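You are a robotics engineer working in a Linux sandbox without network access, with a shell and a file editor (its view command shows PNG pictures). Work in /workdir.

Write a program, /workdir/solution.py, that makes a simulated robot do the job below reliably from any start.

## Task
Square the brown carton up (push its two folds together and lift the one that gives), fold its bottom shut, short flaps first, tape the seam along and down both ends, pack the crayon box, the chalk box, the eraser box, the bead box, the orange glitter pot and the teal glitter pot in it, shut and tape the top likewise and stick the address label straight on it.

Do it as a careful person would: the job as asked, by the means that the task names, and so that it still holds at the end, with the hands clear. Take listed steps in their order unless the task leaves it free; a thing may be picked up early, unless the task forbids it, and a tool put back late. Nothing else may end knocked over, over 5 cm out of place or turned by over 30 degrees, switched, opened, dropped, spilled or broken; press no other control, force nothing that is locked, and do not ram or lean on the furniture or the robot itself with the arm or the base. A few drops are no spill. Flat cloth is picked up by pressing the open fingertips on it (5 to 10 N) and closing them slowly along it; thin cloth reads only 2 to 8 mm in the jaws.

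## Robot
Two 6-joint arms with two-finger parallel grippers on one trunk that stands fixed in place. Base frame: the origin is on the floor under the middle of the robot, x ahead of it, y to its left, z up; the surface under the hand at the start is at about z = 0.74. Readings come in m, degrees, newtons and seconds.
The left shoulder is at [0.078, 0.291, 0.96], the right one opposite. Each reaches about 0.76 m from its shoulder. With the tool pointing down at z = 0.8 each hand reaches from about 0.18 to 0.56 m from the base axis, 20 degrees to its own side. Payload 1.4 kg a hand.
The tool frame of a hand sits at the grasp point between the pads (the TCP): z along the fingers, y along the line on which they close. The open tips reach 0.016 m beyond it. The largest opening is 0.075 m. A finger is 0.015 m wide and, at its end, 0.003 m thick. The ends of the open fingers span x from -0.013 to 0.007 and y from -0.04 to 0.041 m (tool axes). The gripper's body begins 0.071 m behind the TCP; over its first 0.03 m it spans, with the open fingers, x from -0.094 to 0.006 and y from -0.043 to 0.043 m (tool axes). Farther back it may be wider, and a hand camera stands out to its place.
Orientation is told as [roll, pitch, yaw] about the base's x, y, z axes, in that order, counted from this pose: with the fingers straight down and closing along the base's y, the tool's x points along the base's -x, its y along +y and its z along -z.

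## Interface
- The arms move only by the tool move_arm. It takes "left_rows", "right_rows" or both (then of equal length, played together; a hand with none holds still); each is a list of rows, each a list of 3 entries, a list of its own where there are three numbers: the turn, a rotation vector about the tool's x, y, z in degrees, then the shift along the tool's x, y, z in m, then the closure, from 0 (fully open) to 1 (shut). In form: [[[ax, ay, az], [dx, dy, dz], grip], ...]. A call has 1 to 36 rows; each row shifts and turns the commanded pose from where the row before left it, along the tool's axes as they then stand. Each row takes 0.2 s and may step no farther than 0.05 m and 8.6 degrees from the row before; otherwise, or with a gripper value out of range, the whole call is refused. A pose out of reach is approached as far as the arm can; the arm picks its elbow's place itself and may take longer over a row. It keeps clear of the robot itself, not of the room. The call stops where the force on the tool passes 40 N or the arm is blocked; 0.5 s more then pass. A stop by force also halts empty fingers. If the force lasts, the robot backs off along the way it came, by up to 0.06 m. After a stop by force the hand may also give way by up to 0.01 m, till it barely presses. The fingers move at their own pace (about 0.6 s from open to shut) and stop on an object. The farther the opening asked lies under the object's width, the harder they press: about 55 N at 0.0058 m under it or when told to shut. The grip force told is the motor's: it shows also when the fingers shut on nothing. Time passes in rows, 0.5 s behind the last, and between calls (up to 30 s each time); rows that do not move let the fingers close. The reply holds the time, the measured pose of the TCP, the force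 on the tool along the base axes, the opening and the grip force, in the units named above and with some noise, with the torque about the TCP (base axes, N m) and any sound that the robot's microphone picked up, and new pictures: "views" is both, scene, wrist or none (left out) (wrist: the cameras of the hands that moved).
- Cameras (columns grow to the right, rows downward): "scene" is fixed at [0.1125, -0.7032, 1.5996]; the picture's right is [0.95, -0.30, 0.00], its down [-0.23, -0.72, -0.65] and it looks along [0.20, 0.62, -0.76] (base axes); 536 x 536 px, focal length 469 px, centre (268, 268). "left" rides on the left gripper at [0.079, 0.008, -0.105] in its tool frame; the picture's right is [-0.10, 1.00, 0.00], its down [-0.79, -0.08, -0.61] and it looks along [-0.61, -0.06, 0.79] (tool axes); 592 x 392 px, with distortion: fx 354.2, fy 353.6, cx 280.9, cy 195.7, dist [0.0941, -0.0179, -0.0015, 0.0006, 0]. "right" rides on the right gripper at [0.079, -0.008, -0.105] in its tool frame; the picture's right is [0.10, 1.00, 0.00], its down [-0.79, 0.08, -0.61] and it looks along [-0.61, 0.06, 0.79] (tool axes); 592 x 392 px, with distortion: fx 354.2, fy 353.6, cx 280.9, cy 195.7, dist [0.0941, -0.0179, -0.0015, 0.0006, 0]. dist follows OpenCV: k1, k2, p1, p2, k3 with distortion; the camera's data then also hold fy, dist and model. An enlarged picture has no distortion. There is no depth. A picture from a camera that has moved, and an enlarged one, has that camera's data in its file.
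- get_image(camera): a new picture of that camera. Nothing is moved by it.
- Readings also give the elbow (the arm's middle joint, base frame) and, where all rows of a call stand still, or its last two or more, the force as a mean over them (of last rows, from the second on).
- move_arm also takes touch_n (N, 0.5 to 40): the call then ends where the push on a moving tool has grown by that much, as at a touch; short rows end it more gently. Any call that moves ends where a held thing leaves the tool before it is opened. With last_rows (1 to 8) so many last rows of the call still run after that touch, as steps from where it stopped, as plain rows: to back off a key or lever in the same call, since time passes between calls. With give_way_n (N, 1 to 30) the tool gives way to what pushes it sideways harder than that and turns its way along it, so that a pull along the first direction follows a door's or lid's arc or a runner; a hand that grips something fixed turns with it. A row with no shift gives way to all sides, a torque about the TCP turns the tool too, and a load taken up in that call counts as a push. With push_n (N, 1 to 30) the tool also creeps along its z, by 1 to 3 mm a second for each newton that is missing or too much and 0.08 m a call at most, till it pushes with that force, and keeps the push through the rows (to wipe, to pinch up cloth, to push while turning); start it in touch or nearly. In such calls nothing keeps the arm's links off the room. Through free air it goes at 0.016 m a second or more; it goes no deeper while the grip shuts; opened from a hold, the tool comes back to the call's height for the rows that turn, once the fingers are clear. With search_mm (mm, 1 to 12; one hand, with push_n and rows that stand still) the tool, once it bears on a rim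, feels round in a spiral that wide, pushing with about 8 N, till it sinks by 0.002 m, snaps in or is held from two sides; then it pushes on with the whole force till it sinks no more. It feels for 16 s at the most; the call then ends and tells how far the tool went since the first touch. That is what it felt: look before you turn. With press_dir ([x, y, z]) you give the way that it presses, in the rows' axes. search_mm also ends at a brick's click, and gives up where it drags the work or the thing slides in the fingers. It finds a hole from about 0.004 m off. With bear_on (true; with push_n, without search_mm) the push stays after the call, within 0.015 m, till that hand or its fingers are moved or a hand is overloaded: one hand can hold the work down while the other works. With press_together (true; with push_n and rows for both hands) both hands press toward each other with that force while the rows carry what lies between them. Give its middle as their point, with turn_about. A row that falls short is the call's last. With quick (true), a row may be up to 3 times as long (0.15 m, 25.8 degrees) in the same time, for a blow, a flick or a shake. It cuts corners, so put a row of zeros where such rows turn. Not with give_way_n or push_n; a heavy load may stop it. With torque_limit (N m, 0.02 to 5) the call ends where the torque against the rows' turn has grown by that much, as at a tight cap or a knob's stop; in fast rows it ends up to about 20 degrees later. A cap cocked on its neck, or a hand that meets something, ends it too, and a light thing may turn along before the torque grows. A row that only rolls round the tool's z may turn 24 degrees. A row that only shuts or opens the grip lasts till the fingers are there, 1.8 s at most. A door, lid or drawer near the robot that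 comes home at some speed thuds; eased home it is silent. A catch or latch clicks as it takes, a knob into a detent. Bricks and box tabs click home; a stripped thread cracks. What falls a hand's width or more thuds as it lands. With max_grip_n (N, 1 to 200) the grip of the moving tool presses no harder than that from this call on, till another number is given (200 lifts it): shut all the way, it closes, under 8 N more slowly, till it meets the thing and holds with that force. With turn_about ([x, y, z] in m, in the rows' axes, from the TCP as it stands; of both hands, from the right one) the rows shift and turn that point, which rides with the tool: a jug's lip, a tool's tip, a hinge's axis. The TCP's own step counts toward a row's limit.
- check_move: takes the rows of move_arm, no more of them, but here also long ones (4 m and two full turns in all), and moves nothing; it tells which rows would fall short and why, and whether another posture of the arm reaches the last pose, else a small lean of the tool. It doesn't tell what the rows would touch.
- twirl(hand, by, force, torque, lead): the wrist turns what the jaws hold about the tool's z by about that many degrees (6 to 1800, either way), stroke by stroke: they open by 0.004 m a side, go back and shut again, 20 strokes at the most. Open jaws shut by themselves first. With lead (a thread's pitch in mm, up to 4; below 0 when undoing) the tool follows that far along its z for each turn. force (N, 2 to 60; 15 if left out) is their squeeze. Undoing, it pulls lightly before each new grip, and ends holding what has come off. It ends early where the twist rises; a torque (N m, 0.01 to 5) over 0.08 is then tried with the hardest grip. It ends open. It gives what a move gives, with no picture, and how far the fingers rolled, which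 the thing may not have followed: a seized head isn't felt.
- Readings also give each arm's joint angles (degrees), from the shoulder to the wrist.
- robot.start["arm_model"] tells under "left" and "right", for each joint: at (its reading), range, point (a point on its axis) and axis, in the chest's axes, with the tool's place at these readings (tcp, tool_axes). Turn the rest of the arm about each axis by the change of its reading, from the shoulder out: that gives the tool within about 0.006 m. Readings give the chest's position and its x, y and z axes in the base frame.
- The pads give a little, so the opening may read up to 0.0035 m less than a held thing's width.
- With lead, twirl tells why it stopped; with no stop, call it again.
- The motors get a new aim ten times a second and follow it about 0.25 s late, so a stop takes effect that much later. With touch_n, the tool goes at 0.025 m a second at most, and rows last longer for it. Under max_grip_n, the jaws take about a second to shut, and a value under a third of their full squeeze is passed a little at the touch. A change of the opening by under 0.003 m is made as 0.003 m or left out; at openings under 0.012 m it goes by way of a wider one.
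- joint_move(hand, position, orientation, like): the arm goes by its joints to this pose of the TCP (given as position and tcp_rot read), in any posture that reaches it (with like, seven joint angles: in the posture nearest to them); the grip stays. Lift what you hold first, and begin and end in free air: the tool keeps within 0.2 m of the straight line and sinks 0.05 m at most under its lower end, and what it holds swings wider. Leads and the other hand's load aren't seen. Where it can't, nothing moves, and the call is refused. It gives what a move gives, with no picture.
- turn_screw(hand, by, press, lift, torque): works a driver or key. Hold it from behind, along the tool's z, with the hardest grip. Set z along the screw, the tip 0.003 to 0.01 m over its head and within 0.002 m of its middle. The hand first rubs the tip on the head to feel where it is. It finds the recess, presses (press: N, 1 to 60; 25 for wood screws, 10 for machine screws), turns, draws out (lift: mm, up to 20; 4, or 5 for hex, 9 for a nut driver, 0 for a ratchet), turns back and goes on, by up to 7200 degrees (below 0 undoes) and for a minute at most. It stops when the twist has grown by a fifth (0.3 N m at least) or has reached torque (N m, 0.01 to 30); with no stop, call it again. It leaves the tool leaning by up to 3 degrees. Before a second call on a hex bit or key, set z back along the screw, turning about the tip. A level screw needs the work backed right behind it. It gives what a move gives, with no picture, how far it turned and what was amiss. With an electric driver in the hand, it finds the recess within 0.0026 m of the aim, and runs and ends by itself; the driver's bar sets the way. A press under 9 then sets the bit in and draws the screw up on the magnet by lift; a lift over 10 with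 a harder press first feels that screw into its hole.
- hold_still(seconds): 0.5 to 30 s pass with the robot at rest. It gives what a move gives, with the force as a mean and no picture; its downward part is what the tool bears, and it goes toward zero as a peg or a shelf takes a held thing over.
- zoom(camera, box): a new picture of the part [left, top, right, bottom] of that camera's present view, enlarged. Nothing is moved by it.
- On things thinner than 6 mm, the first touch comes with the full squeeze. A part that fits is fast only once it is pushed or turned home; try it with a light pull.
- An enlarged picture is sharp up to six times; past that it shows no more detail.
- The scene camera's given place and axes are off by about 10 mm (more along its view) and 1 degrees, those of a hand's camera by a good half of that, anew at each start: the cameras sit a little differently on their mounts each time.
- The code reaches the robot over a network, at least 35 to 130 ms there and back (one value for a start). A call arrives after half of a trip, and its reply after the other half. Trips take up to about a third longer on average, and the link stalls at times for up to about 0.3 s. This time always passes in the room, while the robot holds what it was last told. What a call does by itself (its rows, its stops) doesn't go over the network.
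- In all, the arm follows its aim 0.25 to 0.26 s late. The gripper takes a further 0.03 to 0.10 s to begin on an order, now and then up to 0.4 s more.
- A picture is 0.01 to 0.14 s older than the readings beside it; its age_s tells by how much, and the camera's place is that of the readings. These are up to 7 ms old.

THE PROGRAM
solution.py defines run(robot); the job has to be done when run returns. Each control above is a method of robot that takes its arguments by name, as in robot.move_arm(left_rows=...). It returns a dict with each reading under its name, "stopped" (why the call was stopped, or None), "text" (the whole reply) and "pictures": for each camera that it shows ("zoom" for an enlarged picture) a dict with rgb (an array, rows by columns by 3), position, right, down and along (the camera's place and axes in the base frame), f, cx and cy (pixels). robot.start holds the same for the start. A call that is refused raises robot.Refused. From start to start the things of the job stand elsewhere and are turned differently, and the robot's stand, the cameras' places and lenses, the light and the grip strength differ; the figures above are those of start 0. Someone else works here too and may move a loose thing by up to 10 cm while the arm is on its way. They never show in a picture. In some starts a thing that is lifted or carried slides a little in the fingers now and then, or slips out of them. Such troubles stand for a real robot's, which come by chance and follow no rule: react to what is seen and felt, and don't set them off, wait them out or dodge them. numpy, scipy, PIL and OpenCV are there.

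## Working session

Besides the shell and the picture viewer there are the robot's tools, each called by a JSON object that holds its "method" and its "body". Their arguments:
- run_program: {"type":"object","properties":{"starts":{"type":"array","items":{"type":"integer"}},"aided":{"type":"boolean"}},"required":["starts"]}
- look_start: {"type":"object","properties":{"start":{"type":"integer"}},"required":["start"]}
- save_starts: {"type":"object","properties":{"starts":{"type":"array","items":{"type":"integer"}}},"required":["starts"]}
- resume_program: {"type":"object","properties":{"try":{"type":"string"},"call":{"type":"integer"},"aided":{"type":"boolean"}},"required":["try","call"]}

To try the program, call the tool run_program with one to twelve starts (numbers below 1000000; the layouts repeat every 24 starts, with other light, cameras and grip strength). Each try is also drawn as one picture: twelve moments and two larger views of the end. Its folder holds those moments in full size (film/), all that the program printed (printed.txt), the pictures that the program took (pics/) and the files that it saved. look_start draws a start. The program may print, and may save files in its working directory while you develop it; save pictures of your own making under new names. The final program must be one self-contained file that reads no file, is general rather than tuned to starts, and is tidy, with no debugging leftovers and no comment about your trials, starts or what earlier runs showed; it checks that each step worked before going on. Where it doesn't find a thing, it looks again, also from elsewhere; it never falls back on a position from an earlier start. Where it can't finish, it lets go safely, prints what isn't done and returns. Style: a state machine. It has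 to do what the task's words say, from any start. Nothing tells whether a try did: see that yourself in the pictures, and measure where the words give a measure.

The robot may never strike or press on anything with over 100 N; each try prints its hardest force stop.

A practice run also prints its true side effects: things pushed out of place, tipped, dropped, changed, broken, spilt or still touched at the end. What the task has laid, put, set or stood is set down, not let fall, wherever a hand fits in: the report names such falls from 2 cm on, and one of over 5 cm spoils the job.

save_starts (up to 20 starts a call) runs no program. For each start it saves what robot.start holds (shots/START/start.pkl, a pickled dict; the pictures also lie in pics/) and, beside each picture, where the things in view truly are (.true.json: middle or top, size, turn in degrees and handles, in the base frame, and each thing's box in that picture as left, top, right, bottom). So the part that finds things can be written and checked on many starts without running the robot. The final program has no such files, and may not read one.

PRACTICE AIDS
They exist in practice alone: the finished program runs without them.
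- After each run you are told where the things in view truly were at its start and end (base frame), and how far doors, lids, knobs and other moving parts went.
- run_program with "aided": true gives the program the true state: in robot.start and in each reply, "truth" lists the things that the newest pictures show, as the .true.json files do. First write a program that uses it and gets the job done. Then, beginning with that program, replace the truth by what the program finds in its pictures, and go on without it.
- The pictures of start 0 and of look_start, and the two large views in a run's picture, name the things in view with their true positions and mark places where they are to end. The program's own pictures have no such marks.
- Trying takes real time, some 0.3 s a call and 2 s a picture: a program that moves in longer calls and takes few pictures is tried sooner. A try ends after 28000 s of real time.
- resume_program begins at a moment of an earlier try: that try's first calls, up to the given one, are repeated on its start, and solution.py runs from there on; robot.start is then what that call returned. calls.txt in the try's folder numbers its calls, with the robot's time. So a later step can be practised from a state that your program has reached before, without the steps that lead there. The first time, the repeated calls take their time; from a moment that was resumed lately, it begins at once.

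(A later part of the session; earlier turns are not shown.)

```bash
cd /workdir && for d in runs/140_*; do python3 - $d <<'E'
import sys,re
seq=[];out=[]
for l in open(sys.argv[1]+'/log.txt'):
    m=re.match(r'\s+#\d+ \((-?\d+),(-?\d+),(-?\d+),(-?\d+),(-?\d+)\) \((-?\d+),(-?\d+),(-?\d+)\) trim',l)
    if m:
        v=list(map(int,m.groups()))
        if v[2]==-15 and v[3]==3 and seq: out.append(seq); seq=[]
        seq.append(v)
if seq: out.append(seq)
for s in out:
    k=[v for v in s if v[2]==-15][4:]; nxt=[v for v in s if v[2]!=-15][:2]
    print(sys.argv[1][-2:], ' '.join(('*' if v[4] else '')+'%d,%d'%(v[5],v[7]) for v in k[:14]), '|', ' '.join('%d,%d'%(v[5],v[7]) for v in nxt))
E
done; R=runs/140_start95; python3 dev/mont.py tmp/m.png 3 0.8 $R/s0393_trouble.jpg $R/s0446_gun0.jpg $R/s0499_gun0.jpg $R/s0544_gun0.jpg $R/s0556_gun0.jpg $R/s0349_gun0.jpg; W=200 bash dev/r.sh 140_start95 85 135 | head -40
```

```text
73 -113,-17 -112,-5 -110,-2 -110,-2 -110,-2 -110,-2 -101,7 *-64,7 | -58,6 -58,7
73 -114,-17 -113,-11 -113,-9 -112,-6 -107,3 -106,5 *-106,6 *-106,6 *-106,6 *-106,7 *-105,7 *-105,7 *-105,7 *-105,7 | -73,9 -74,8
76 -110,-12 -115,-14 -114,-9 -113,-5 -109,-1 -106,4 *-76,7 | -70,6 -71,6
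83 -115,-15 -117,-15 -112,-3 -112,-2 -112,-2 -112,-2 -100,8 | -83,5 -82,5
87 -110,-16 -113,-10 -113,-5 -113,-3 -113,0 -112,2 -108,7 *-109,8 *-110,7 *-110,7 *-111,7 *-111,7 *-113,2 -95,27 | -78,15 -78,15
87 -107,-17 -112,-5 -105,7 *-108,3 -106,4 *-109,2 -102,9 *-72,12 | -66,11 -66,11
88 -115,-16 -114,-11 -114,-7 -113,-3 -110,1 -109,3 -109,3 -108,4 -96,9 | -81,7 -82,7
88 -119,-19 -117,-13 -117,-9 -117,-5 -112,2 -112,2 -109,6 *-85,9 | -78,8 -77,8
89 -110,-14 -113,-12 -112,-4 -112,-4 -111,-3 -108,0 -107,3 -103,6 *-73,9 | -68,8 -67,8
89 -117,-18 -116,-13 -117,-9 -114,-3 -111,1 -110,1 -108,4 -96,8 | -82,7 -82,7
92 -116,-14 -118,-15 -111,2 -110,3 -110,3 -110,3 -110,3 -110,3 -110,3 -95,17 | -88,9 -89,9
94 -121,-14 -125,-14 -118,-5 -106,1 -96,1 | -88,2 -85,3
94 -120,-17 -119,-13 -119,-9 -113,-2 -112,-1 -111,1 -98,5 | -82,6 -80,6
95 -115,-12 -116,-12 -115,-8 -116,-6 -109,4 *-109,6 *-109,5 *-109,6 *-109,5 *-109,5 *-110,5 *-109,5 *-109,6 *-110,5 | -115,-33
95 -112,-10 -116,-9 -117,-10 -116,-2 -114,2 -113,3 -111,5 *-110,5 *-110,5 *-110,5 *-110,5 *-109,5 *-109,5 *-109,5 | -117,-34
== survey #85 t114 wall 126
   #89 card (699,12) 0 o0.75 c1.85 s0.67 
   #89 gun (426,-165) -5 o0.87 c1.56 s1.00 err (6,3) 1 old
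   #89 feeder (439,-358) 9 o0.98 c1.64 s1.00 err (1,4) 0
   #89 crayon box (343,307) 159 o0.49 c1.42 s1.00 err (0,-2) 0
   #89 chalk box (306,455) 77 o0.38 c1.35 s1.00 err (0,-3) -1
   #89 eraser box (475,301) -12 o0.42 c1.58 s1.00 err (-1,0) 0
   #89 bead box (548,514) 105 o0.56 c1.62 s1.00 err (-1,-1) -1
   #89 orange glitter pot (481,407) 0 o0.69 c1.64 s1.00 err (-1,-1) 0
   #89 teal glitter pot (678,424) 0 o0.64 c1.62 s1.00 err (-2,-1) 0
   #90 flat (362,52) -117.2
  squaring rooms (-6,4,-2,11,7,10,1,3,-3,10,6,10,12)
  work [ 0.47  -0.05   0.861] flat [0.362 0.052 0.74 ] -117 -> [0.45 0.04 0.74] -90
== shift_gun #90 t114 wall 170
   #94 gun (426,-166) -5 o0.89 c1.56 s0.50 err (6,2) 1
#101 t146 gun r (367,-179,743) e(-2,-1,-2) r(0,0,0) f(1,1,-2) w22 F8 L(14,-7,-14)
  gun rest [ 0.225 -0.48   0.74 ] 35 39 21
   #108 gun (225,-477) 36 o0.87 c1.47 s0.50 err (8,4) 1
== make_room #109 t171 wall 229
   #112 crayon box (343,308) 159 o0.48 c1.51 s1.98 err (0,-1) 0
  grip crayon box False Grip(turn=180, along=0, height=np.float64(0.007), tilt=26, skew=-6, lean=0) 13
   gone? 9994 0.03
#126 t191 shut l (346,308,746) e(3,1,-1) r(0,-1,0) f(0,0,1) w53 F4 L(15,-7,-24)
  #127 t194 move_arm !! stopped in row 4 (left hand): the held thing left the tool; the commanded pose is now the measured one stopped in row 4 (left hand): the held thing left the tool; the commanded
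#128 t195 trouble l (341,307,806) e(-2,-1,-1) r(0,0,0) f(0,1,1) w19 F5 L(10,-9,1) | r (132,-604,935) e(1,-2,1) r(-1,0,1) f(-1,1,0) w50 F1 L(10,-9,10)
   #129 trouble T(374,66,733) -29 tilt85 
TROUBLE make_room the crayon box is not held @make_room:2897>take:2881
== make_room #134 t202 wall 252
```

View /workdir/tmp/m.png

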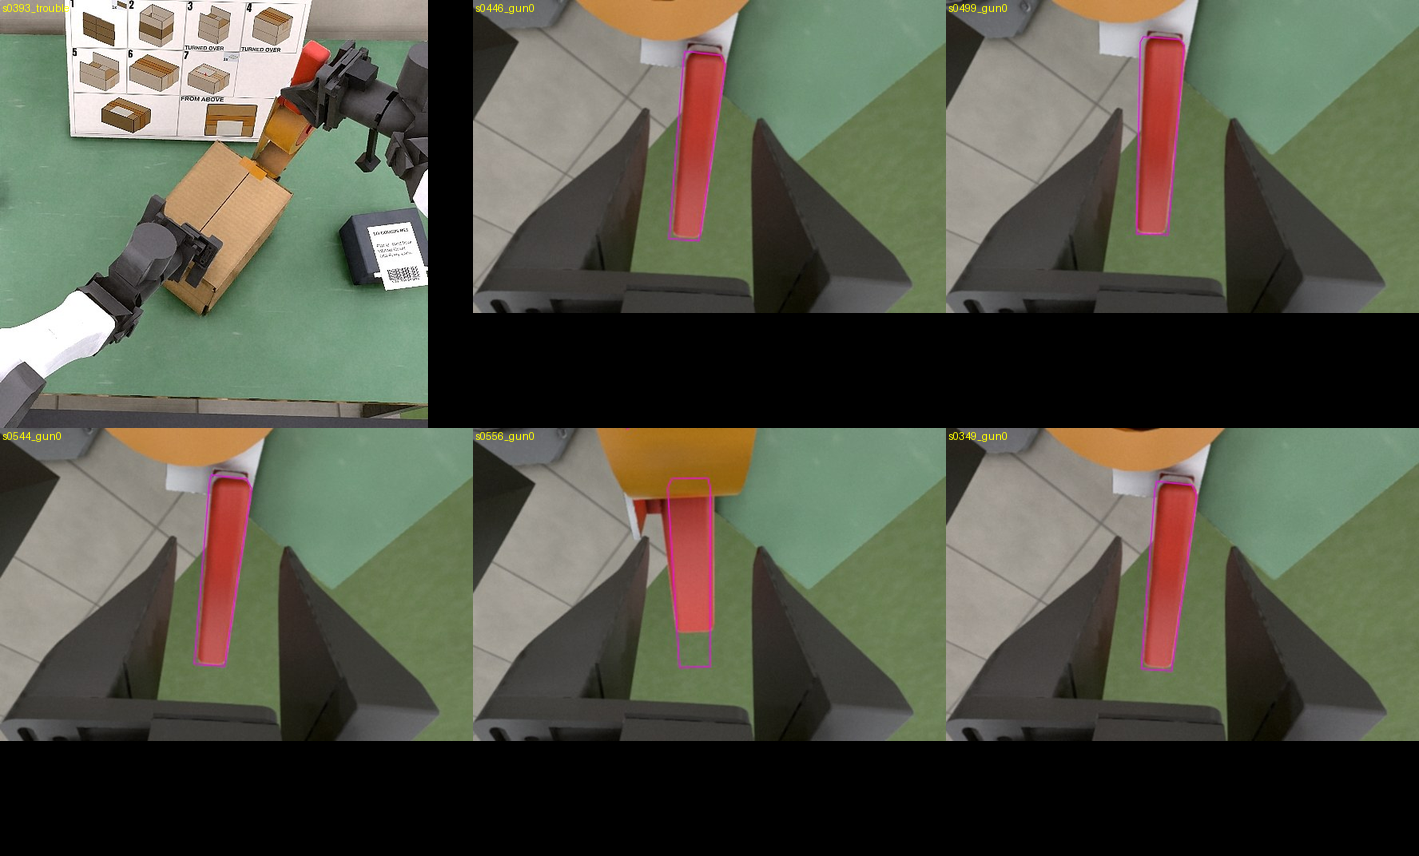

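```bash
cd /workdir && cat dev/t72.py; cat dev/ed.py; cat dev/dry.py; W=220 bash dev/r.sh 140_start87 1017 1080 | grep -v "^#.*bear" | head -40
```

```text
from off import *
def pair(b,ql,qr,wl=.045):
    m,r=b.left.balls(ql[None],wl); n,s=b.right.balls(qr[None],0)
    d=np.linalg.norm(m[0][:,None]-n[0],axis=-1)-r[:,None]-s; k=np.unravel_index(d.argmin(),d.shape); return 'L%d R%d %.0f'%(k[0],k[1],1000*d.min())
for ck,xy,yaw,tip in (('140_start90/ck_0217',(.472,-.061),-25,(.538,-.068,.913)),('140_start87/'+sorted(glob.glob('/workdir/runs/140_start87/ck_*_fold.pkl'))[1].split('/')[-1][:7],(.468,-.055),-29,(.530,-.059,.837))):
    job=load_job(ck); b=job.body; F=Folding(b,job.eyes,job.carton._replace(corner=90.)); print(ck,job.carton.pose.p,job.carton.pose.yaw)
    R=F.pin[1].R
    print('planned',[pair(b,b.left.angles(P),b.right.angles(F.pin[1])) for P in F.lean])
    pose=level(*xy,job.carton.pose.p[2],yaw); sh=pose@job.carton.pose.inverse()
    print('actual ',[pair(b,b.left.angles(sh@P),b.right.angles(tip_at(tip,R))) for P in F.lean])
    print('turned ',[pair(b,b.left.angles(sh@P),b.right.angles(sh@F.pin[1])) for P in F.lean], b.right.room(sh@F.pin[1]))
    C=F.shut(NEAR,FAR,LEFT)._replace(pose=pose)
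    print('span   ',[pair(b,b.left.angles(P),b.right.angles(tip_at(tip,R)),.07) for P,_ in spanning(C,30)])
    print('span pl',[pair(b,b.left.angles(P),b.right.angles(F.pin[1]),.07) for P,_ in spanning(F.shut(NEAR,FAR,LEFT),30)])
    qr=b.right.angles(tip_at(tip,R)); b.right.presses_at=TIP; qb=qr+b.right.bias_for(qr,-13*Z); print('bias',ints(qb-qr))
    print('biased ',[pair(b,b.left.angles(sh@P),qb) for P in F.lean])
    qr=b.right.angles(F.pin[1]); qb=qr+b.right.bias_for(qr,-13*Z)
    print('biased planned',[pair(b,b.left.angles(P),qb) for P in F.lean])
    e={h:a.errors for h,a in b.arms.items()}; Q=[b.left.angles(sh@P) for P in F.lean]; qr=b.right.angles(tip_at(tip,R)); qb=qr+b.right.bias_for(qr,-13*Z)
    for a in b.arms.values(): a.errors=np.zeros(22)
    print('read   ',[pair(b,q,qr) for q in Q]); print('read bi',[pair(b,q,qb) for q in Q])
def sub(f,a,b,n=1):
    f='/workdir/src/'+f+'.py' if '/' not in f else f
    s=open(f).read(); assert s.count(a)>=1,(f,a); open(f,'w').write(s.replace(a,b) if n==0 else s.replace(a,b,n))
def between(f,a,b,new):
    f='/workdir/src/'+f+'.py' if '/' not in f else f
    s=open(f).read(); i=s.index(a); j=s.index(b,i) if b else len(s); open(f,'w').write(s[:i]+new+s[j:])
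"""kinematic dry run: python3 dev/dry.py [-v] layouts..."""
import sys,time,traceback
from off import *
import lib
VERB='-v' in sys.argv
LINES=[]
def _log(*a):
    LINES.append(' '.join(map(str,a)))
    if VERB: print(*a)
lib.log=_log
for n in ('seen','tape_views','inside_view','label_view'): setattr(lib,n,lambda *a,**k: None)
LAY=pickle.load(open('/workdir/tmp/layouts.pkl','rb'))
class Refused(Exception): pass
FakeRobot.Refused=Refused; FakeRobot.calls=0
W={}
def src():
    f=[f for f in traceback.extract_stack() if f.filename.endswith('lib.py') and f.name not in ('move','follow','travel','approach','park','bear','settle','step','leave')][-1]; return f.name+':'+f.line[:70]
def play(self,paths,**o):
    job=W['job']; n=max(len(p) for p in paths.values()); W['t']+=.2*n+.6
    for h,path in paths.items():
        a=self.arms[h]; q=np.array([r[0] for r in path])
        skip=W.get('target'); things={k:v for k,v in self.things.items() if k not in('carton',skip) and not(k=='gun' and h=='right')}
        if 'gun' in self.things and h=='left': things['gun']=self.things['gun']
        m,r=a.balls(q)
        for k,t in things.items():
            d=(distance_to(t,m)-r).min()
            if d<.004 and not(k=='feeder' and job.state=='label' and d>-.004): W['hits'].setdefault((job.end,src(),h,k),[]).append(d)
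        rj=room_in_joints(q).min()
        if rj<1: W['hits'].setdefault((job.end,src(),h,'joints'),[]).append(rj/1000)
        d=min((distance_to(b,m[:,4:])-np.minimum(r[4:],.022)).min() for b in (STAND,MAST))
        if d<-.003: W['hits'].setdefault((job.end,src(),h,'stand'),[]).append(d)
        was=a.grip; a.q=a.aim=q[-1]; a.grip=path[-1][1]; a.force=path[-1][2]
        a.width=max(WIDEST*(1-a.grip),W['width'][h])
        if was==1 and a.grip<1: W['width'][h]=0
    g=self.clearance('left',self.left.q[None],[],self.right.q)[0]
    if g<-.003: W['hits'].setdefault((job.end,src(),'arms'),[]).append(g)
    return True
Body.play=play; Body.regain=lambda s,h: None; Body.wait=lambda s,t: None; Body.picture=lambda s,*a,**k: None; Body.look=lambda s,*a,**k: None; Body.overview=lambda s: None
def wrapf(name,pre):
    f=getattr(lib,name)
    def g(*a,**k): pre(*a,**k); return f(*a,**k)
    setattr(lib,name,g)
wrapf('take_gun',lambda *a: W['width'].update(right=.021))
def prepick(body,name,place,grip): W['width']['left']=section(GOODS[name],grip._replace(skew=0)); W['target']=name
wrapf('pick',prepick)
lib.dbg=lib.arms=lambda *a,**k: None
_stand=StandingUp.stand
def stand(s): s.arm.grip=min(s.arm.grip,.99); W['width'][s.hand]=.003; _log('  stand room',s.hand,round(s.room)); _stand(s); W['width'][s.hand]=0
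StandingUp.stand=stand
_lf=Folding.left_flap
def lf(s):
    b=s.body; b.left.grip=min(b.left.grip,.99); W['width']['left']=.003; _lf(s)
Folding.left_flap=lf
def glance(self,guess,hand,**d): self.body.things['carton']=guess; return guess
Eyes.glance=glance
def posture(self,guess): self.body.park(*HANDS); self.body.things['carton']=guess; return guess
Eyes.posture=posture; Eyes.tape_missing=lambda s,c: False; Eyes.in_carton=lambda *a: True; Eyes.gone=lambda *a: False; Eyes.label=lambda s,p,slope=0: p
lib.where=lambda e: '@'+' > '.join(f.line[:60] for f in traceback.extract_tb(e.__traceback__)[1:-1]) if isinstance(e,Trouble) else traceback.format_exc(); lib.keep=lib.dump=lambda *a,**k: None
_begin=Taping.begin
def begin(s):
    Body.heard=property(lambda b:'rip',lambda b,v:None); _begin(s)
Taping.begin=begin
def seek(self,*names):
    self.body.park(*self.body.idle); self.table=W['table']
    for n in names:
        self.note(n,self.places.get(n) or W['places'][n])
    return []
Eyes.seek=seek; Eyes.confirm=lambda s,n,h: True
def flat(self,guess=None):
    f=guess or W['flat']; self.body.things['carton']=moved(FLAT,f); return f
Eyes.flat=flat
def carton(self,guess,**d):
    guess=guess[0]
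    self.body.things['carton']=guess; self.body.unblock(panel_corners(guess).reshape(-1,3)); return guess
Eyes.carton=carton
def cal(self):
    for h in HANDS:
        P=calibration_poses(self.body,h,self.flat,11)
        if len(P)<11: _log('!! calibration poses',h,len(P))
    return 'survey'
Job.calibrate=cal
def dry(n,until=None):
    pl,tb,fl=LAY[n]; pl={k:Pose(*v) for k,v in pl.items()}
    if n==19: pl['gun']=level(.42,-.24,TABLE,0)
    if n==23: pl['gun']=level(.47,-.19,TABLE,0)
    if n==16: pl['bead box']=level(.4,.4,TABLE,20)
    job=Job(FakeRobot(n)); del LINES[:]
    W.update(job=job,places=pl,table=tb,flat=Pose(*fl),t=0,hits={},width=dict(left=0,right=0),target=None)
    t0=time.time(); seq=[]; err=''
    try:
        while job.state and job.state!=until:
            if job.state in ('label','pack','square') and job.state not in seq: pickle.dump(job,open('/workdir/tmp/job%d_%s.pkl'%(n,job.state),'wb'))
            _log('==',job.state); seq.append(job.state); t1=time.time(); job.step()
            if time.time()-t1>12: _log('!! slow',seq[-1],round(time.time()-t1))
    except Exception as e: err=traceback.format_exc()[-400:] if not isinstance(e,Trouble) else str(e)
    c=Counter(seq)
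    print('L%d sim %.0fs cpu %.0fs'%(n,W['t'],time.time()-t0),{k:v for k,v in c.items() if k in('make_room','place_flat','pack','return_gun')},err,'TODO',job.todo)
    open('/workdir/tmp/dry%d.txt'%n,'w').write('\n'.join(LINES))
    for l in LINES:
        if l.startswith(('TROUBLE','!!','  slide')): print('     ',l[:400])
    for k,v in W['hits'].items(): print('      HIT',k,round(1000*min(v)))
    return job
if __name__=='__main__':
    for a in sys.argv[1:]:
        if a!='-v': dry(int(a)); sys.stdout.flush()
   #1017 carton (476,-43,788) -37 th90 (2,25,3,2) o0.85 c1.79 s1.00 | 
== centre #1017 t1901 wall 2108
== fold #1017 t1901 wall 2108
  stance F (0.01, 15, -15) (20,17,19,20,20,17,17,18)
  stance N (0.0, 3, 0) (28,24,23,21,19,15,15,16)
  hold left L (-0.09, 60, -1) (18,26,24,23,21,8,10)
  hold left R (0.08, -56, 1) (40,35,31,26,17,27,30)
  attitude right (19,21,17,21,23,21,23,21,19,21,23,21,23,21,23,21,19,21,23,21,23) (38,14,-91)
#1029 near r (-72,-6,36) e(-2,-3,-18) r2 f(0,0,-6) w0 T(487,-42,787) -35  Kb:90 Fb:90 Rb:90
   #1034 carton (474,-43,788) -37 th90 (80,25,3,1) o0.84 c1.72 s0.58 |  Fb:90 Rb:90
#1036 fork l (-76,71,39) e(-1,-2,-2) r1 f(3,0,-6) w35 | r (-64,-14,28) e(6,-11,-27) r5 f(0,0,-1) w0 T(487,-42,787) -35  Fb:90 Rb:90
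#1038 off l (-75,71,40) e(-1,-2,-2) r0 f(2,0,-6) w35 | r (-109,-3,86) e(2,-6,-11) r3 f(-1,3,1) w0 T(486,-42,787) -35  Kb:90 Rb:90
#1047 toe l (-76,70,39) e(-1,-2,-2) r1 f(2,0,-6) w35 | r (-45,29,43) e(9,-4,-2) r2 f(-2,1,-5) w0 T(485,-43,787) -35  Kb:90 Rb:90
#1049 foot l (-93,73,93) e(3,1,1) r1 f(-7,-1,4) w35 | r (-48,30,36) e(13,-4,-8) r2 f(-2,2,-6) w0 T(485,-43,787) -35  Kb:90 Rb:90
   #1051 carton (474,-42,788) -37 th90 (90,90,3,1) o0.86 c1.73 s0.73 |  Kb:90 Rb:90
#1056 68 l (-95,30,63) e(3,-2,-1) r1 f(-3,-1,-3) w3 | r (-30,30,126) e(-3,-1,-13) r2 f(1,-1,4) w0 T(484,-43,787) -36  Rb:90
   #1058 carton (473,-43,788) -36 th90 (90,90,3,73) o0.86 c1.81 s1.38 |  Rb:90
#1062 t1977 above l (424,37,849) e(1,-3,-2) r(0,0,0) f(-3,1,-3) w3 F8 L(10,-9,-10) | r (543,-51,883) e(2,0,-2) r(0,-1,0) f(-1,0,-1) w0 F8 L(10,-3,3)
#1064 on l (-96,30,60) e(3,-1,-4) r1 f(-3,-1,-4) w3 | r (47,19,73) e(-4,-7,4) r2 f(2,4,-11) w0 T(484,-43,787) -36  Rb:90
#1066 out l (-116,10,75) e(1,1,-8) r2 f(-4,-1,1) w20 | r (49,19,59) e(-6,-13,-10) r4 f(2,3,-9) w0 T(477,-55,787) -27 
#1067 t1982 flat l (378,10,863) e(1,2,-8) r(2,1,0) f(-3,1,1) w20 F5 L(-10,9,10) | r (529,-61,838) e(-11,-9,-1) r(-3,3,0) f(4,2,-11) w0 F13 L(10,9,-10)
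#1069 pinned l (-118,11,76) e(0,3,-8) r2 f(-3,-1,1) w20 | r (49,21,50) e(-6,-11,-1) r3 f(2,3,-17) w0 T(477,-55,787) -28  Lb:90
  #1072 t1990 move_arm !!  left hand out of reach, approached as far as the arm can: row 1 (row 1: the arm would meet the other arm; short by 0.003 m and 0.0 degrees)
  #1073 t1991 move_arm !!  left hand out of reach, approached as far as the arm can: row 1 (row 1: the arm would meet the other arm; short by 0.009 m and 1.0 degrees)
   #1075 carton (468,-55,788) -29 th90 (90,90,4,90) o0.91 c1.79 s0.93 |  Kb:90 Lb:90
  #1076 t1996 move_arm !!  left hand out of reach, approached as far as the arm can: row 1 (row 1: the arm would meet the other arm; short by 0.018 m and 5.0 degrees)
#1076 t1996 trouble l (366,-54,938) e(0,0,0) r(0,0,0) f(0,0,0) w45 F5 L(0,0,0) | r (530,-59,837) e(-11,-7,-1) r(-2,2,0) f(3,2,-17) w0 F18 L(10,9,-9)
   #1077 trouble T(476,-55,787) -27  Kb:90 Lb:90
TROUBLE fold left hand out of reach, approached as far as the arm can: row 1 (row 1: the arm would meet the other @fold:2967>right_flap:1688>move:693>play:644
```

```bash
cd /workdir && cp -r src tmp/src_before_144 && python3 - <<'E'
exec(open('dev/ed.py').read())
# vectorised levers
between('b_arm','def levers(','def room_in_joints','''def levers(hand, q, point):
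    """Joint torques (rows) for a newton along each base axis (columns) at a point of the tool."""
    p, R, _, _ = chain(hand, (q[..., None, :] + .01 * np.vstack([np.zeros(6), np.eye(6)])).reshape(-1, 6))
    places = (p + R @ point).reshape(*q.shape[:-1], 7, 3)
    return (places[..., 1:, :] - places[..., :1, :]) / np.radians(.01)


''')
sub('b_arm','levers(self.hand, q, self.weight_at)[:, 2]','levers(self.hand, q, self.weight_at)[..., 2]')
sub('b_arm','TIP_BALLS = [9, 10, 11, 18, 19, 20]\n','LINKS, TIP_BALLS, HAND_BALLS = 9, [9, 10, 11, 18, 19, 20], range(9, 41)\nELBOW_ROOM = .018\n')
s=open('src/b_arm.py').read()
s=s.rstrip('\n')+'''

    def claim(self, q, middles, radii, force):
        """The arm's balls as the other arm must shun them. The robot also guards the links where they are told to be."""
        radii = radii + ELBOW_ROOM * (np.arange(len(radii)) < 6)
        if not force.any():
            return middles, radii
        told = self.balls(q + self.bias_for(q, force))[0]
        return np.concatenate([middles, told[:, :LINKS]], 1), np.r_[radii, radii[:LINKS]]
'''
open('src/b_arm.py','w').write(s)
sub('d_body','HAND_ROOM, ELBOW_ROOM, FREE_AIR = .025, .018, .022','HAND_ROOM, STAND_ROOM, FREE_AIR = .025, .016, .022')
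between('d_body','    def clearance(','    def ease(','''    def clearance(self, hand, q, obstacles, partner=None, width=None, touched=(), force=FREE):
        """For each row of motor angles, the least distance of the arm and its load from things.

        Only the fingertips may meet what is `touched`; `partner` is the other arm's motor angles."""
        arm, other = self.arms[hand], self.other(hand)
        middles, radii = arm.balls(q, width)
        gaps = [(distance_to(box, middles) - radii).min(1) for box in obstacles]
        gaps += [np.delete(distance_to(box, middles) - radii, TIP_BALLS, 1).min(1) + .004 for box in touched]
        slim = np.minimum(radii, .022)
        slim[HAND_BALLS] += STAND_ROOM
        gaps += [(distance_to(box, middles[:, 4:]) - slim[4:]).min(1) for box in (STAND, MAST)]
        own = np.linalg.norm(middles[:, LINKS:, None] - middles[:, None, :3], axis=-1)
        gaps.append((own - radii[LINKS:, None] - radii[:3]).min((1, 2)) - .04)
        if partner is not None:
            mine, my_radii = arm.claim(q, middles, radii, force)
            theirs, their_radii = other.claim(partner, *other.balls(partner), other.force)
            apart = np.linalg.norm(mine[:, :, None] - theirs[0], axis=-1)
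            gaps.append((apart - my_radii[:, None] - their_radii).min((1, 2)) - HAND_ROOM)
        return np.min(gaps, 0)

''')
sub('d_body','def attitude(self, hand, points, obstacles, touched, partners, upright=30):','def attitude(self, hand, points, obstacles, touched, partners, upright=30, force=FREE):')
sub('d_body','''            self.ease(hand, tip_at(point, ATTITUDES[chosen]), width=0, partner=q) for q in partners for point in points[1:]]''',
'''            self.ease(hand, tip_at(point, ATTITUDES[chosen]), width=0, partner=q, force=force)
            for q in partners for point in points[1:]]''')
# parking
between('d_body','PARK = {','TABLE_TOP =','PARKING = {"left": (55, 75, 95, 115), "right": (-77, -95, -115)}\n')
sub('d_body','''        self.random = np.random.default_rng(1)

''','''        self.random = np.random.default_rng(1)
        self.parks = {hand: self.parking(hand) for hand in HANDS}

    def parking(self, hand):
        """The pose beside the robot in which an arm hides least of the work from the scene camera."""
        arm = self.arms[hand]
        points = np.vstack([grid(*area).reshape(-1, 3) for area in (
            ((.25, -.45), (.75, .55), .04, TABLE), ((.28, -.2), (.64, .22), .03, TABLE), ((.36, -.17), (.58, .07), .03, .93))])
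        poses = {toward: Pose(arm.foot + vec(.31 * cos(toward), .31 * sin(toward), .031), rot(Z, toward - 15 * SIDE[hand]) @ DOWN)
                 for toward in PARKING[hand]}
        return poses[min(poses, key=lambda toward: self.hidden(hand, arm.angles(poses[toward]), points) + .0004 * abs(toward))]

    def hidden(self, hand, q, points):
        """The part of these points that an arm hides from the scene camera."""
        eye = self.scene.pose.p
        middles, radii = self.arms[hand].balls(q[None])
        return (np.linalg.norm(np.cross(unit(points - eye)[:, None], middles[0] - eye), axis=-1) < radii).any(1).mean()

''')
sub('d_body','''            if norm(self.arms[hand].aimed.p - PARK[hand].p) > .03:
                self.travel(hand, PARK[hand])''','''            if norm(self.arms[hand].aimed.p - self.parks[hand].p) > .03:
                self.travel(hand, self.parks[hand])''')
between('d_body','        eye = self.scene.pose.p\n        for hand in self.idle:',None,'''        for hand in self.idle:
            if self.hidden(hand, self.arms[hand].q, points) > .08:
                self.park(hand)
''')
# shove
sub('d_body','''    def shut(self, hand, force=200):''','''    def shove(self, lefts, rights, pushes):
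        """Push a thing through poses with a fingertip of each hand, ever harder while they lag."""
        forces = np.zeros((2, 1))
        for k in [*range(1, len(lefts)), *[-1] * 12]:
            self.move(*zip((lefts[k], rights[k]), forces * pushes[k]), speed=.05, spin=20); arms("shove %s" % forces.ravel().round(1))
            lags = -dot(vec(self.left.lag, self.right.lag), pushes[k])
            if k < 0 and lags.sum() < .004:
                return
            forces = (forces + 90 * lags[:, None]).clip(0, 7)

    def shut(self, hand, force=200):''')
# flaps
sub('g2_flaps','Key = namedtuple("Key", "angle lean width radius centred", defaults=(False,))','Key = namedtuple("Key", "angle lean width radius centred aside", defaults=(False, 0.0))')
sub('g2_flaps','@ vec(-SKIN, along, key.radius)','@ vec(-SKIN, along + key.aside, key.radius)')
sub('g2_flaps','''start)) + [clear_of(pinned, .02)]''','''start)) + [Key(pinned, pinned, .02, .05, True, -.035)]''')
sub('g2_flaps','''[[carton.flap(LEFT, 1, angle)] for angle in (pinned - 9, pinned - 5, 90)], partners, upright=600)''','''[[carton.flap(LEFT, 1, angle)] for angle in (pinned - 9, pinned - 5, 90)], partners, 600, -13 * Z)''')
sub('g2_flaps','''        span = [pose for pose, _ in spanning(carton, 30)]
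''','''        span, body.right.presses_at = [pose for pose, _ in spanning(carton, 30)], TIP
''')
# harness
sub('/workdir/dev/devlib.py','norm(a.aimed.p - PARK[h].p)','norm(a.aimed.p - b.parks[h].p)')
sub('/workdir/dev/devlib.py',"        if 'left_position' in robot.start: body.read(robot.start)\n","        if not hasattr(body, 'parks'): body.parks = {h: body.parking(h) for h in HANDS}\n        for o, k, v in ((job, 'labelling', None), (job.eyes, 'board', FILLED if SHUT_END['bottom'] not in job.todo else BOARD)):\n            if k == 'board' or not hasattr(o, k): setattr(o, k, v)\n        for n, pl in job.eyes.places.items():\n            if n == 'feeder': body.things[n] = outline_of(n, pl)\n        if 'left_position' in robot.start: body.read(robot.start)\n")
sub('/workdir/dev/off.py','a.angles(PARK[h])','a.angles(b.parks[h])')
sub('/workdir/dev/off.py',"b.arms['right']; return job","b.arms['right']; b.parks={h:b.parking(h) for h in HANDS}; return job")
E
grep -n "PARK\b" -r src dev/*.py | grep -v "^dev/[a-x][0-9]" | cut -c1-140 | head; grep -n "def grid" -A6 src/*.py; cat src/*.py > tmp/lib.py; cd dev; python3 - <<'E'
from off import *
import os
print(len(FINGER_BALLS)*2+len(PALM_BALLS)+9)
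for n in sorted(int(x) for x in os.listdir('/workdir/shots')):
    class R: start=pickle.load(open('/workdir/shots/%d/start.pkl'%n,'rb'))
    b=Body(R); pts=grid((.28,-.2),(.64,.22),.03,TABLE).reshape(-1,3); allp=grid((.25,-.45),(.75,.55),.04,TABLE).reshape(-1,3)
    hs=[round(heading(b.parks[h].p-b.arms[h].foot)) for h in HANDS]
    if hs!=[55,-77]: print(n,b.scene.pose.p.round(2),hs,[round(b.hidden(h,b.arms[h].angles(b.parks[h]),p),2) for h in HANDS for p in (pts,allp)],[round(b.arms[h].room(b.parks[h])) for h in HANDS],[round(1000*b.clearance(h,b.arms[h].angles(b.parks[h])[None],b.outlines)[0]) for h in HANDS])
E
```

```text
dev/fold.py:62:    hold, W = best_hold(body, 'right', FAR, keys, [C, C, S], holds(-.04, .04), partner=[body.left.angles(PARK['left'])])
dev/fold_old.py:31:    hold, W = best_hold(body, 'right', FAR, keys, [C, C, S], partner=[body.left.angles(PARK['left'])])
dev/sq.py:5:    for h,a in b.arms.items(): a.q=a.aim=a.angles(PARK[h])
src/c_cam.py:116:def grid(low, high, step, z):
src/c_cam.py-117-    """Points on a level plane: rows run along x, columns along y."""
src/c_cam.py-118-    x, y = np.meshgrid(np.arange(low[0], high[0], step), np.arange(low[1], high[1], step), indexing="ij")
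src/c_cam.py-119-    return np.stack([x, y, np.full_like(x, z)], -1)
src/c_cam.py-120-
src/c_cam.py-121-
src/c_cam.py-122-Edges = namedtuple("Edges", "points pixels normals")
41
19 [0.04 0.38 2.12] [75, -77] [np.float64(0.0), np.float64(0.0), np.float64(0.0), np.float64(0.0)] [18, 18] [62, 62]
22 [ 0.   -1.8   2.21] [55, -95] [np.float64(0.0), np.float64(0.0), np.float64(0.0), np.float64(0.0)] [18, 18] [61, 62]
133 [-0.01  0.29  2.11] [75, -77] [np.float64(0.0), np.float64(0.0), np.float64(0.0), np.float64(0.0)] [18, 18] [62, 62]
135 [0.19 0.98 1.74] [75, -77] [np.float64(0.0), np.float64(0.0), np.float64(0.0), np.float64(0.0)] [18, 18] [62, 62]
```

```bash
cd /workdir && for s in 88 94; do W=150 bash dev/r.sh 140_start$s 1000 1200 | grep -E "carton \(|label|==" | tail -22; done;  W=150 bash dev/r.sh 140_start76 740 900 | grep -E "carton \(|==" | tail -14
```

```text
== return_gun #1072 t2076 wall 2442
   #1073 carton (473,-46,788) -45 th90 (90,90,90,90) o0.73 c1.49 s1.00 | 
   #1077 carton (472,-46,788) -44 th90 (90,90,90,90) o0.71 c1.44 s1.96 |  Fb:90 Lb:90
   #1081 carton (473,-46,788) -45 th90 (90,90,90,90) o0.74 c1.47 s2.94 |  Kb:90 Fb:90
   #1082 carton (472,-46,788) -45 th90 (90,90,90,90) o0.73 c1.48 s1.00 | 
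   #1086 carton (473,-46,788) -44 th90 (90,90,90,90) o0.71 c1.44 s1.96 |  Fb:90 Lb:90
   #1090 carton (474,-45,788) -45 th90 (90,90,90,90) o0.73 c1.44 s2.94 |  Kb:90 Fb:90
== return_gun #1093 t2144 wall 2508
   #1094 carton (473,-45,788) -45 th90 (90,90,90,90) o0.73 c1.49 s1.00 | 
   #1098 carton (473,-46,788) -45 th90 (90,90,90,90) o0.71 c1.44 s1.96 |  Fb:90 Lb:90
   #1102 carton (473,-45,788) -45 th90 (90,90,90,90) o0.74 c1.47 s2.94 |  Kb:90 Fb:90
   #1103 carton (472,-46,788) -45 th90 (90,90,90,90) o0.73 c1.48 s1.00 | 
   #1107 carton (473,-46,788) -44 th90 (90,90,90,90) o0.71 c1.44 s1.96 |  Fb:90 Lb:90
   #1111 carton (474,-45,788) -45 th90 (90,90,90,90) o0.73 c1.45 s2.93 |  Kb:90 Fb:90
== return_gun #1114 t2215 wall 2575
   #1115 carton (473,-46,788) -45 th90 (90,90,90,90) o0.73 c1.49 s1.00 | 
   #1119 carton (473,-46,788) -45 th90 (90,90,90,90) o0.71 c1.44 s1.96 |  Fb:90 Lb:90
   #1123 carton (473,-45,788) -45 th90 (90,90,90,90) o0.74 c1.46 s2.95 |  Kb:90 Fb:90
   #1124 carton (473,-46,788) -45 th90 (90,90,90,90) o0.73 c1.48 s1.00 | 
   #1128 carton (473,-46,788) -44 th90 (90,90,90,90) o0.71 c1.44 s1.96 |  Fb:90 Lb:90
   #1132 carton (474,-46,788) -44 th90 (90,90,90,90) o0.73 c1.44 s2.94 |  Kb:90 Fb:90
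== return_gun #1135 t2284 wall 2641
== return_gun #1096 t2098 wall 2454
   #1097 carton (475,-61,788) -36 th90 (90,90,90,90) o0.75 c1.53 s1.00 | 
   #1101 carton (475,-62,788) -36 th90 (90,90,90,90) o0.73 c1.47 s1.97 |  Fb:90 Lb:90
   #1105 carton (475,-61,788) -36 th90 (90,90,90,90) o0.75 c1.49 s2.97 |  Kb:90 Fb:90
   #1106 carton (474,-61,788) -35 th90 (90,90,90,90) o0.74 c1.52 s1.00 | 
   #1110 carton (477,-62,788) -36 th90 (90,90,90,90) o0.73 c1.47 s1.97 |  Fb:90 Lb:90
   #1114 carton (477,-62,788) -35 th90 (90,90,90,90) o0.74 c1.48 s2.97 |  Kb:90 Fb:90
== return_gun #1117 t2169 wall 2521
   #1118 carton (475,-61,788) -36 th90 (90,90,90,90) o0.75 c1.53 s1.00 | 
   #1122 carton (475,-62,788) -36 th90 (90,90,90,90) o0.73 c1.48 s1.98 |  Fb:90 Lb:90
   #1126 carton (476,-61,788) -36 th90 (90,90,90,90) o0.75 c1.49 s2.98 |  Kb:90 Fb:90
   #1127 carton (474,-61,788) -35 th90 (90,90,90,90) o0.74 c1.51 s1.00 | 
   #1131 carton (477,-62,788) -36 th90 (90,90,90,90) o0.73 c1.47 s1.97 |  Fb:90 Lb:90
   #1135 carton (477,-62,788) -35 th90 (90,90,90,90) o0.74 c1.48 s2.96 |  Kb:90 Fb:90
== return_gun #1138 t2240 wall 2588
   #1139 carton (475,-61,788) -36 th90 (90,90,90,90) o0.75 c1.53 s1.00 | 
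   #1143 carton (475,-62,788) -36 th90 (90,90,90,90) o0.73 c1.48 s1.98 |  Fb:90 Lb:90
   #1147 carton (475,-61,788) -36 th90 (90,90,90,90) o0.75 c1.50 s2.98 |  Kb:90 Fb:90
   #1148 carton (474,-61,788) -35 th90 (90,90,90,90) o0.74 c1.51 s1.00 | 
   #1152 carton (474,-61,788) -37 th90 (90,90,90,90) o0.72 c1.46 s1.96 |  Fb:90 Lb:90
   #1156 carton (477,-62,788) -35 th90 (90,90,90,90) o0.74 c1.48 s2.95 |  Kb:90 Fb:90
== return_gun #1159 t2310 wall 2655
== centre #788 t1464 wall 1608
   #803 carton (472,-60,788) -30 th90 (1,23,-1,3) o0.75 c1.65 s0.99 |  Kb:90 Fb:90 Lb:90
== centre #803 t1492 wall 1638
   #816 carton (474,-61,788) -30 th90 (1,26,0,2) o0.76 c1.64 s0.99 |  Kb:90 Fb:90 Lb:90
== centre #816 t1516 wall 1666
   #829 carton (473,-61,788) -30 th90 (1,23,1,2) o0.75 c1.64 s0.99 |  Kb:90 Fb:90 Lb:90
== centre #829 t1537 wall 1690
   #839 carton (474,-61,788) -30 th90 (1,23,0,2) o0.75 c1.63 s0.99 |  Kb:90 Fb:90 Lb:90
== centre #839 t1556 wall 1712
   #850 carton (475,-62,788) -30 th90 (0,24,0,1) o0.75 c1.63 s0.99 |  Kb:90 Fb:90 Lb:90
   #854 carton (475,-61,788) -30 th90 (3,23,0,3) o0.81 c1.67 s1.84 |  Kb:90 Lb:90 Rb:90
== centre #854 t1588 wall 1751
   #866 carton (476,-60,788) -30 th90 (0,24,-1,3) o0.75 c1.64 s0.99 |  Kb:90 Fb:90 Lb:90
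== centre #866 t1613 wall 1780
```

```bash
cd /workdir && python3 - <<'E'
exec(open('dev/ed.py').read())
sub('/workdir/dev/devlib.py',"""        for o, k, v in ((job, 'labelling', None), (job.eyes, 'board', FILLED if SHUT_END['bottom'] not in job.todo else BOARD)):
            if k == 'board' or not hasattr(o, k): setattr(o, k, v)
""","""        if not hasattr(job, 'labelling'): job.labelling = None
        if job.labelling: job.labelling.body = body
""")
sub('/workdir/dev/devlib.py',"dump(c, SPY.job.state + str(k), guess=guess, doubt=doubt, found=F)","dump(c, SPY.job.state + str(k), guess=guess, doubt={a: b for a, b in doubt.items() if a != 'board'}, found=F)")
# seeing
sub('g7_see','''BOARD = tint(hued((14, 50), (.24, .9), (25, 999)), -.1, lambda rgb: is_table(rgb) | is_white(rgb))''',
'''BROWN = hued((14, 50), (.24, .9), (25, 999))
BOARD, LABELLED_BOARD = tint(BROWN, -.1, lambda rgb: is_table(rgb) | is_white(rgb)), tint(BROWN, 0)''')
sub('g7_see','shear=0.0, bend=(6.0,) * 4):','shear=0.0, bend=(6.0,) * 4, board=BOARD):')
sub('g7_see','.015 + 2 * spread, [BOARD])','.015 + 2 * spread, [board])')
sub('g7_see','if fit.own > .7 and fit.contrast > 1.2 else guess','if fit.own > .6 and fit.contrast > 1.2 else guess')
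sub('g7_see','if fit.own > .75 and fit.contrast > 1.35 and fit.seen > .55:','if fit.own > .62 and fit.contrast > 1.35 and fit.seen > .55:')
sub('g7_see','''    return {"gun": block(place, (-.155, -.065, 0), (.155, .065, .06)), "feeder": feeder_under(place.shifted(.075 * Z)),
''','''    return {"gun": block(place, (-.155, -.065, 0), (.155, .065, .06)), "feeder": block(place, (-.057, -.066, 0), (.091, .066, .08)),
''')
between('g7_see','    def label(self, place, slope=0.0):','    def posture(','''    def label(self, place, slope=0.0):
        """The label near its place on the lid, sloping down to it by this much; None if it is not there."""
        sheet = brick((-LABEL[0], -LABEL[1] / 2, 0), (0, LABEL[1] / 2, 0), Pose(LABEL[0] / 2 * X, rot(Y, slope)))
        cameras = [self.body.look(place.p, .15)]
        for last in (False, True):
            if last:
                cameras.append(self.body.view("left", place.p, .3))
            fit = locate(cameras, Look([(tint(is_white, -.6), [sheet])], (0, 180)), place, .012); seen("label", fit, cameras, place)
            if fit.own > .5 and fit.seen > (.3 if last else .55):
                return fit.found
        return None

''')
# sliding
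between('g1_square','CARTON_CLAMPS =','def sliding_way','''END, WALL = LONG / 2 + SKIN, SHORT / 2 + SKIN
CARTON_CLAMPS = [(vec(-END, 0, -.015), vec(END, 0, -.015))] + [
    (vec(x, WALL, -.015), vec(x, -WALL, -.015)) for x in (-.05, -.02, 0, .02, .05)]


def couples(sense):
    """Pairs of points on opposite walls at which pushes turn the carton on the spot."""
    points = [(-sense * .08, WALL), (-sense * .06, WALL), (-END, -sense * .052)]
    return [(vec(x, y, -.015), vec(-x, -y, -.015)) for x, y in points]


def into_wall(point):
    return -np.sign(point[0]) * X if abs(point[0]) >= END else -np.sign(point[1]) * Y


def touching(point, R, push):
    """The tool pose whose shut fingertips just meet a surface at a point."""
    return tip_at(point - (np.abs(push @ R[:, :2]) @ vec(.0075, .003)) * push, R)


''')
between('g1_square','def slide(','class Squaring','''def slide(body, way, shape, pairs):
    """Slide a thing through frames with a fingertip of each hand, at the best of these pairs of points, as far as the
    arms allow. The flat carton is pressed from above. The opened one is pressed from two sides, and best behind its
    middle, or else its front edge digs in. Returns the frame that it has come to."""
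    touched = [[TABLE_TOP, moved(shape, frame)] for frame in way]
    around = [Block(box.pose, box.half + .006) for box in body.surroundings]
    course = unit(way[-1].p - way[0].p) * (shape is not FLAT)
    plans = []
    for pair in pairs + [pair[::-1] for pair in pairs]:
        spots = np.array([frame @ np.array(pair) for frame in way])
        apart = (spots[:, 0] - spots[:, 1])[:, 1] > -.03
        lever = spots[0].mean(0) - way[0].p
        if apart[:2].all():
            rooms = [body.rooms(hand, spots[:, k], around, touched) for k, hand in enumerate(HANDS)]
            least = np.minimum.accumulate(np.where(apart, np.min([room.max(1) for room in rooms], 0), -9))
            count = int((least > 6).sum())
            liking = (.01 * least[count - 1] + .3 * min(spots[:max(count, 1), :, 0].min(), .34)
                      - 5 * max(lever @ course, -.02) - 4 * abs(np.cross(lever, course)[2]))
            plans.append((count + liking, count, pair, spots, rooms))
    for _, count, pair, spots, rooms in sorted(plans, key=lambda plan: -plan[0]):
        if count < 2:
            break
        pushes = np.array([[-Z if shape is FLAT else frame.R @ into_wall(point) for point in pair] for frame in way[:count]])
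        attitudes = [smoothest(rooms[k][:count], -25 * pushes[:, k] @ ATTITUDES[:, :, 2].T) for k in range(2)]
        poses = [[tip_at(spot, R) if shape is FLAT else touching(spot, R, push)
                  for spot, R, push in zip(spots[:, k], attitudes[k], pushes[:, k])] for k in range(2)]
        gaps = [body.clearance("left", body.left.angles(left)[None], [], body.right.angles(right), 0)[0]
                for left, right in zip(*poses)]
        count = int((np.minimum.accumulate(gaps) > .003).sum())
        if count < 2:
            continue
        log("  slide", count, "of", len(way), ints(1000 * way[0].local(spots[0]).ravel()), ints(1000 * np.array(gaps)))
        first, last = ([poses[k][n].shifted(-.016 * pushes[n, k]) for k in range(2)] for n in (0, count - 1))
        for hand, pose in zip(HANDS, first):
            body.approach(hand, pose.shifted(.015 * Z), 1, 0)
        body.move(*([first[k], poses[k][0]] for k in range(2)), speed=.04)
        if shape is FLAT:
            body.drag(poses[0][:count], poses[1][:count], 4)
        elif norm(np.cross(pair[1] - pair[0], into_wall(pair[0]))) > .01:
            body.shove(poses[0][:count], poses[1][:count], pushes[:count])
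        else:
            body.clamp(poses[0][:count], poses[1][:count], 9)
        body.move(*([(pose, FREE), pose.shifted(.02 * Z)] for pose in last), speed=.06)
        return way[count - 1]
    raise Trouble("the carton cannot be slid")


''')
sub('g3_tape','END, LEG = LONG / 2 + SKIN, .042','LEG = .042')
sub('f_carton','SLIT = .0035\n','SLIT = .0035\nEND, WALL = LONG / 2 + SKIN, SHORT / 2 + SKIN\n')
sub('g1_square','END, WALL = LONG / 2 + SKIN, SHORT / 2 + SKIN\n','')
sub('g4_turn','TABLE + LONG / 2 + SKIN, yaw','TABLE + END, yaw')
sub('g4_turn','(-.3, -SHORT / 2 - SKIN, 0), (.2, SHORT / 2 + SKIN, .3)','(-.3, -WALL, 0), (.2, WALL, .3)')
sub('g4_turn','(SHORT / 2 + SKIN + .001)','(WALL + .001)')
# standing up
sub('g1_square','''    DEPTH = .048
''','')
sub('g1_square','''    def opening(self, part, option):
        return 0 if part > 0 else min(self.DEPTH * np.tan(''','''    @staticmethod
    def depth(option):
        """How far the fingertips go over the flap's edge, which must stay clear of the palm."""
        return min(.054 * cos(option[3]), .048)

    def opening(self, part, option):
        return 0 if part > 0 else min(self.depth(option) * np.tan(''')
sub('g1_square','vec(-above, along, -self.DEPTH)','vec(-above, along, -self.depth(option))')
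sub('g1_square','''        if not .001 < self.arm.width < .008:
''','''        if not .001 < self.arm.width < .008:
            self.move([way[0][1]] * 3 + [(pose, way[0][1]) for pose, _ in way[::-1]] + [self.before(self.option)], speed=.05)
''')
# tape edge
between('g3_tape','        for step in range(20):','        self.trim[::2] = 0\n        for x in np.linspace','''        climbed = rounded = 0
        while (x := self.roller[0]) < wall + .014:
            z = self.roller[2]
            wall = x if z < -.004 else wall
            if climbed + rounded > 24:
                raise Trouble("the roller does not get over the edge")
            if z < (0 if rounded else .004):
                self.roll(wall, min(.003 * climbed - .011, z + .012), -15, 2)
                climbed += 1
            else:
                self.trim[::2] = 0
                self.roll(x + .003, max(z, .004), -15, min(2 + .4 * rounded, 6), -1 - .2 * rounded)
                rounded += 1
''')
sub('g3_tape','''    places = [place for place in places if on_table(place @ vec((-.03, -.02, 0), (.05, .03, 0), (.06, -.04, 0))).min() > .005]
''','''    places = [place for place in places if on_table(place @ GUN_FEET).min() > .005]
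''')
sub('g3_tape','''    best = np.argmax(np.minimum(1000 * gaps, 30) + np.minimum(rooms, 20) - 30 * ((gaps < .008) | (rooms < 6)))
''','''    footing = np.array([min(on_table(place @ GUN_FEET).min(), .04) for place in places])
    best = np.argmax(np.minimum(1000 * gaps, 30) + np.minimum(rooms, 20) + 250 * footing - 30 * ((gaps < .008) | (rooms < 6)))
''')
sub('g3_tape','LEG = .042','GUN_FEET = vec((-.03, -.02, 0), (.05, .03, 0), (.06, -.04, 0))\nLEG = .042')
sub('g3_tape','round(rooms[best]))','round(rooms[best]), round(1000 * footing[best]))')
E
grep -n "while (x" -B8 -A22 src/g3_tape.py; python3 --version
```

```text
125-        self.trim[2], self.body.heard = .008, ""
126-        self.roll(wall, -LEG, -15, 3)
127-        wall = self.roller[0]
128-        for z in (-LEG, -.031, -.022, -.015):
129-            self.roll(wall, z, -15, 5)
130-        if "rip" not in self.body.heard:
131-            raise Trouble("the tape does not unwind")
132-        climbed = rounded = 0
133:        while (x := self.roller[0]) < wall + .014:
134-            z = self.roller[2]
135-            wall = x if z < -.004 else wall
136-            if climbed + rounded > 24:
137-                raise Trouble("the roller does not get over the edge")
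138-            if z < (0 if rounded else .004):
139-                self.roll(wall, min(.003 * climbed - .011, z + .012), -15, 2)
140-                climbed += 1
141-            else:
142-                self.trim[::2] = 0
143-                self.roll(x + .003, max(z, .004), -15, min(2 + .4 * rounded, 6), -1 - .2 * rounded)
144-                rounded += 1
145-        self.trim[::2] = 0
146-        for x in np.linspace(max(x - .008, wall + .02), -.02, 5):
147-            self.roll(x, ROLLER_RADIUS, 25 + 250 * x, 0, -6)
148-            if self.roller[2] < -.005:
149-                raise Trouble("the roller has not got over the edge")
150-
151-    def finish(self):
152-        """Along the seam, over the near edge and down the wall; then tip the blade into the tape."""
153-        for x in (.01, .045, .075, END - .01):
154-            self.roll(x, ROLLER_RADIUS, 25 + 250 * x, 0, -6)
155-        top = self.roller[2]
Python 3.13.15
```

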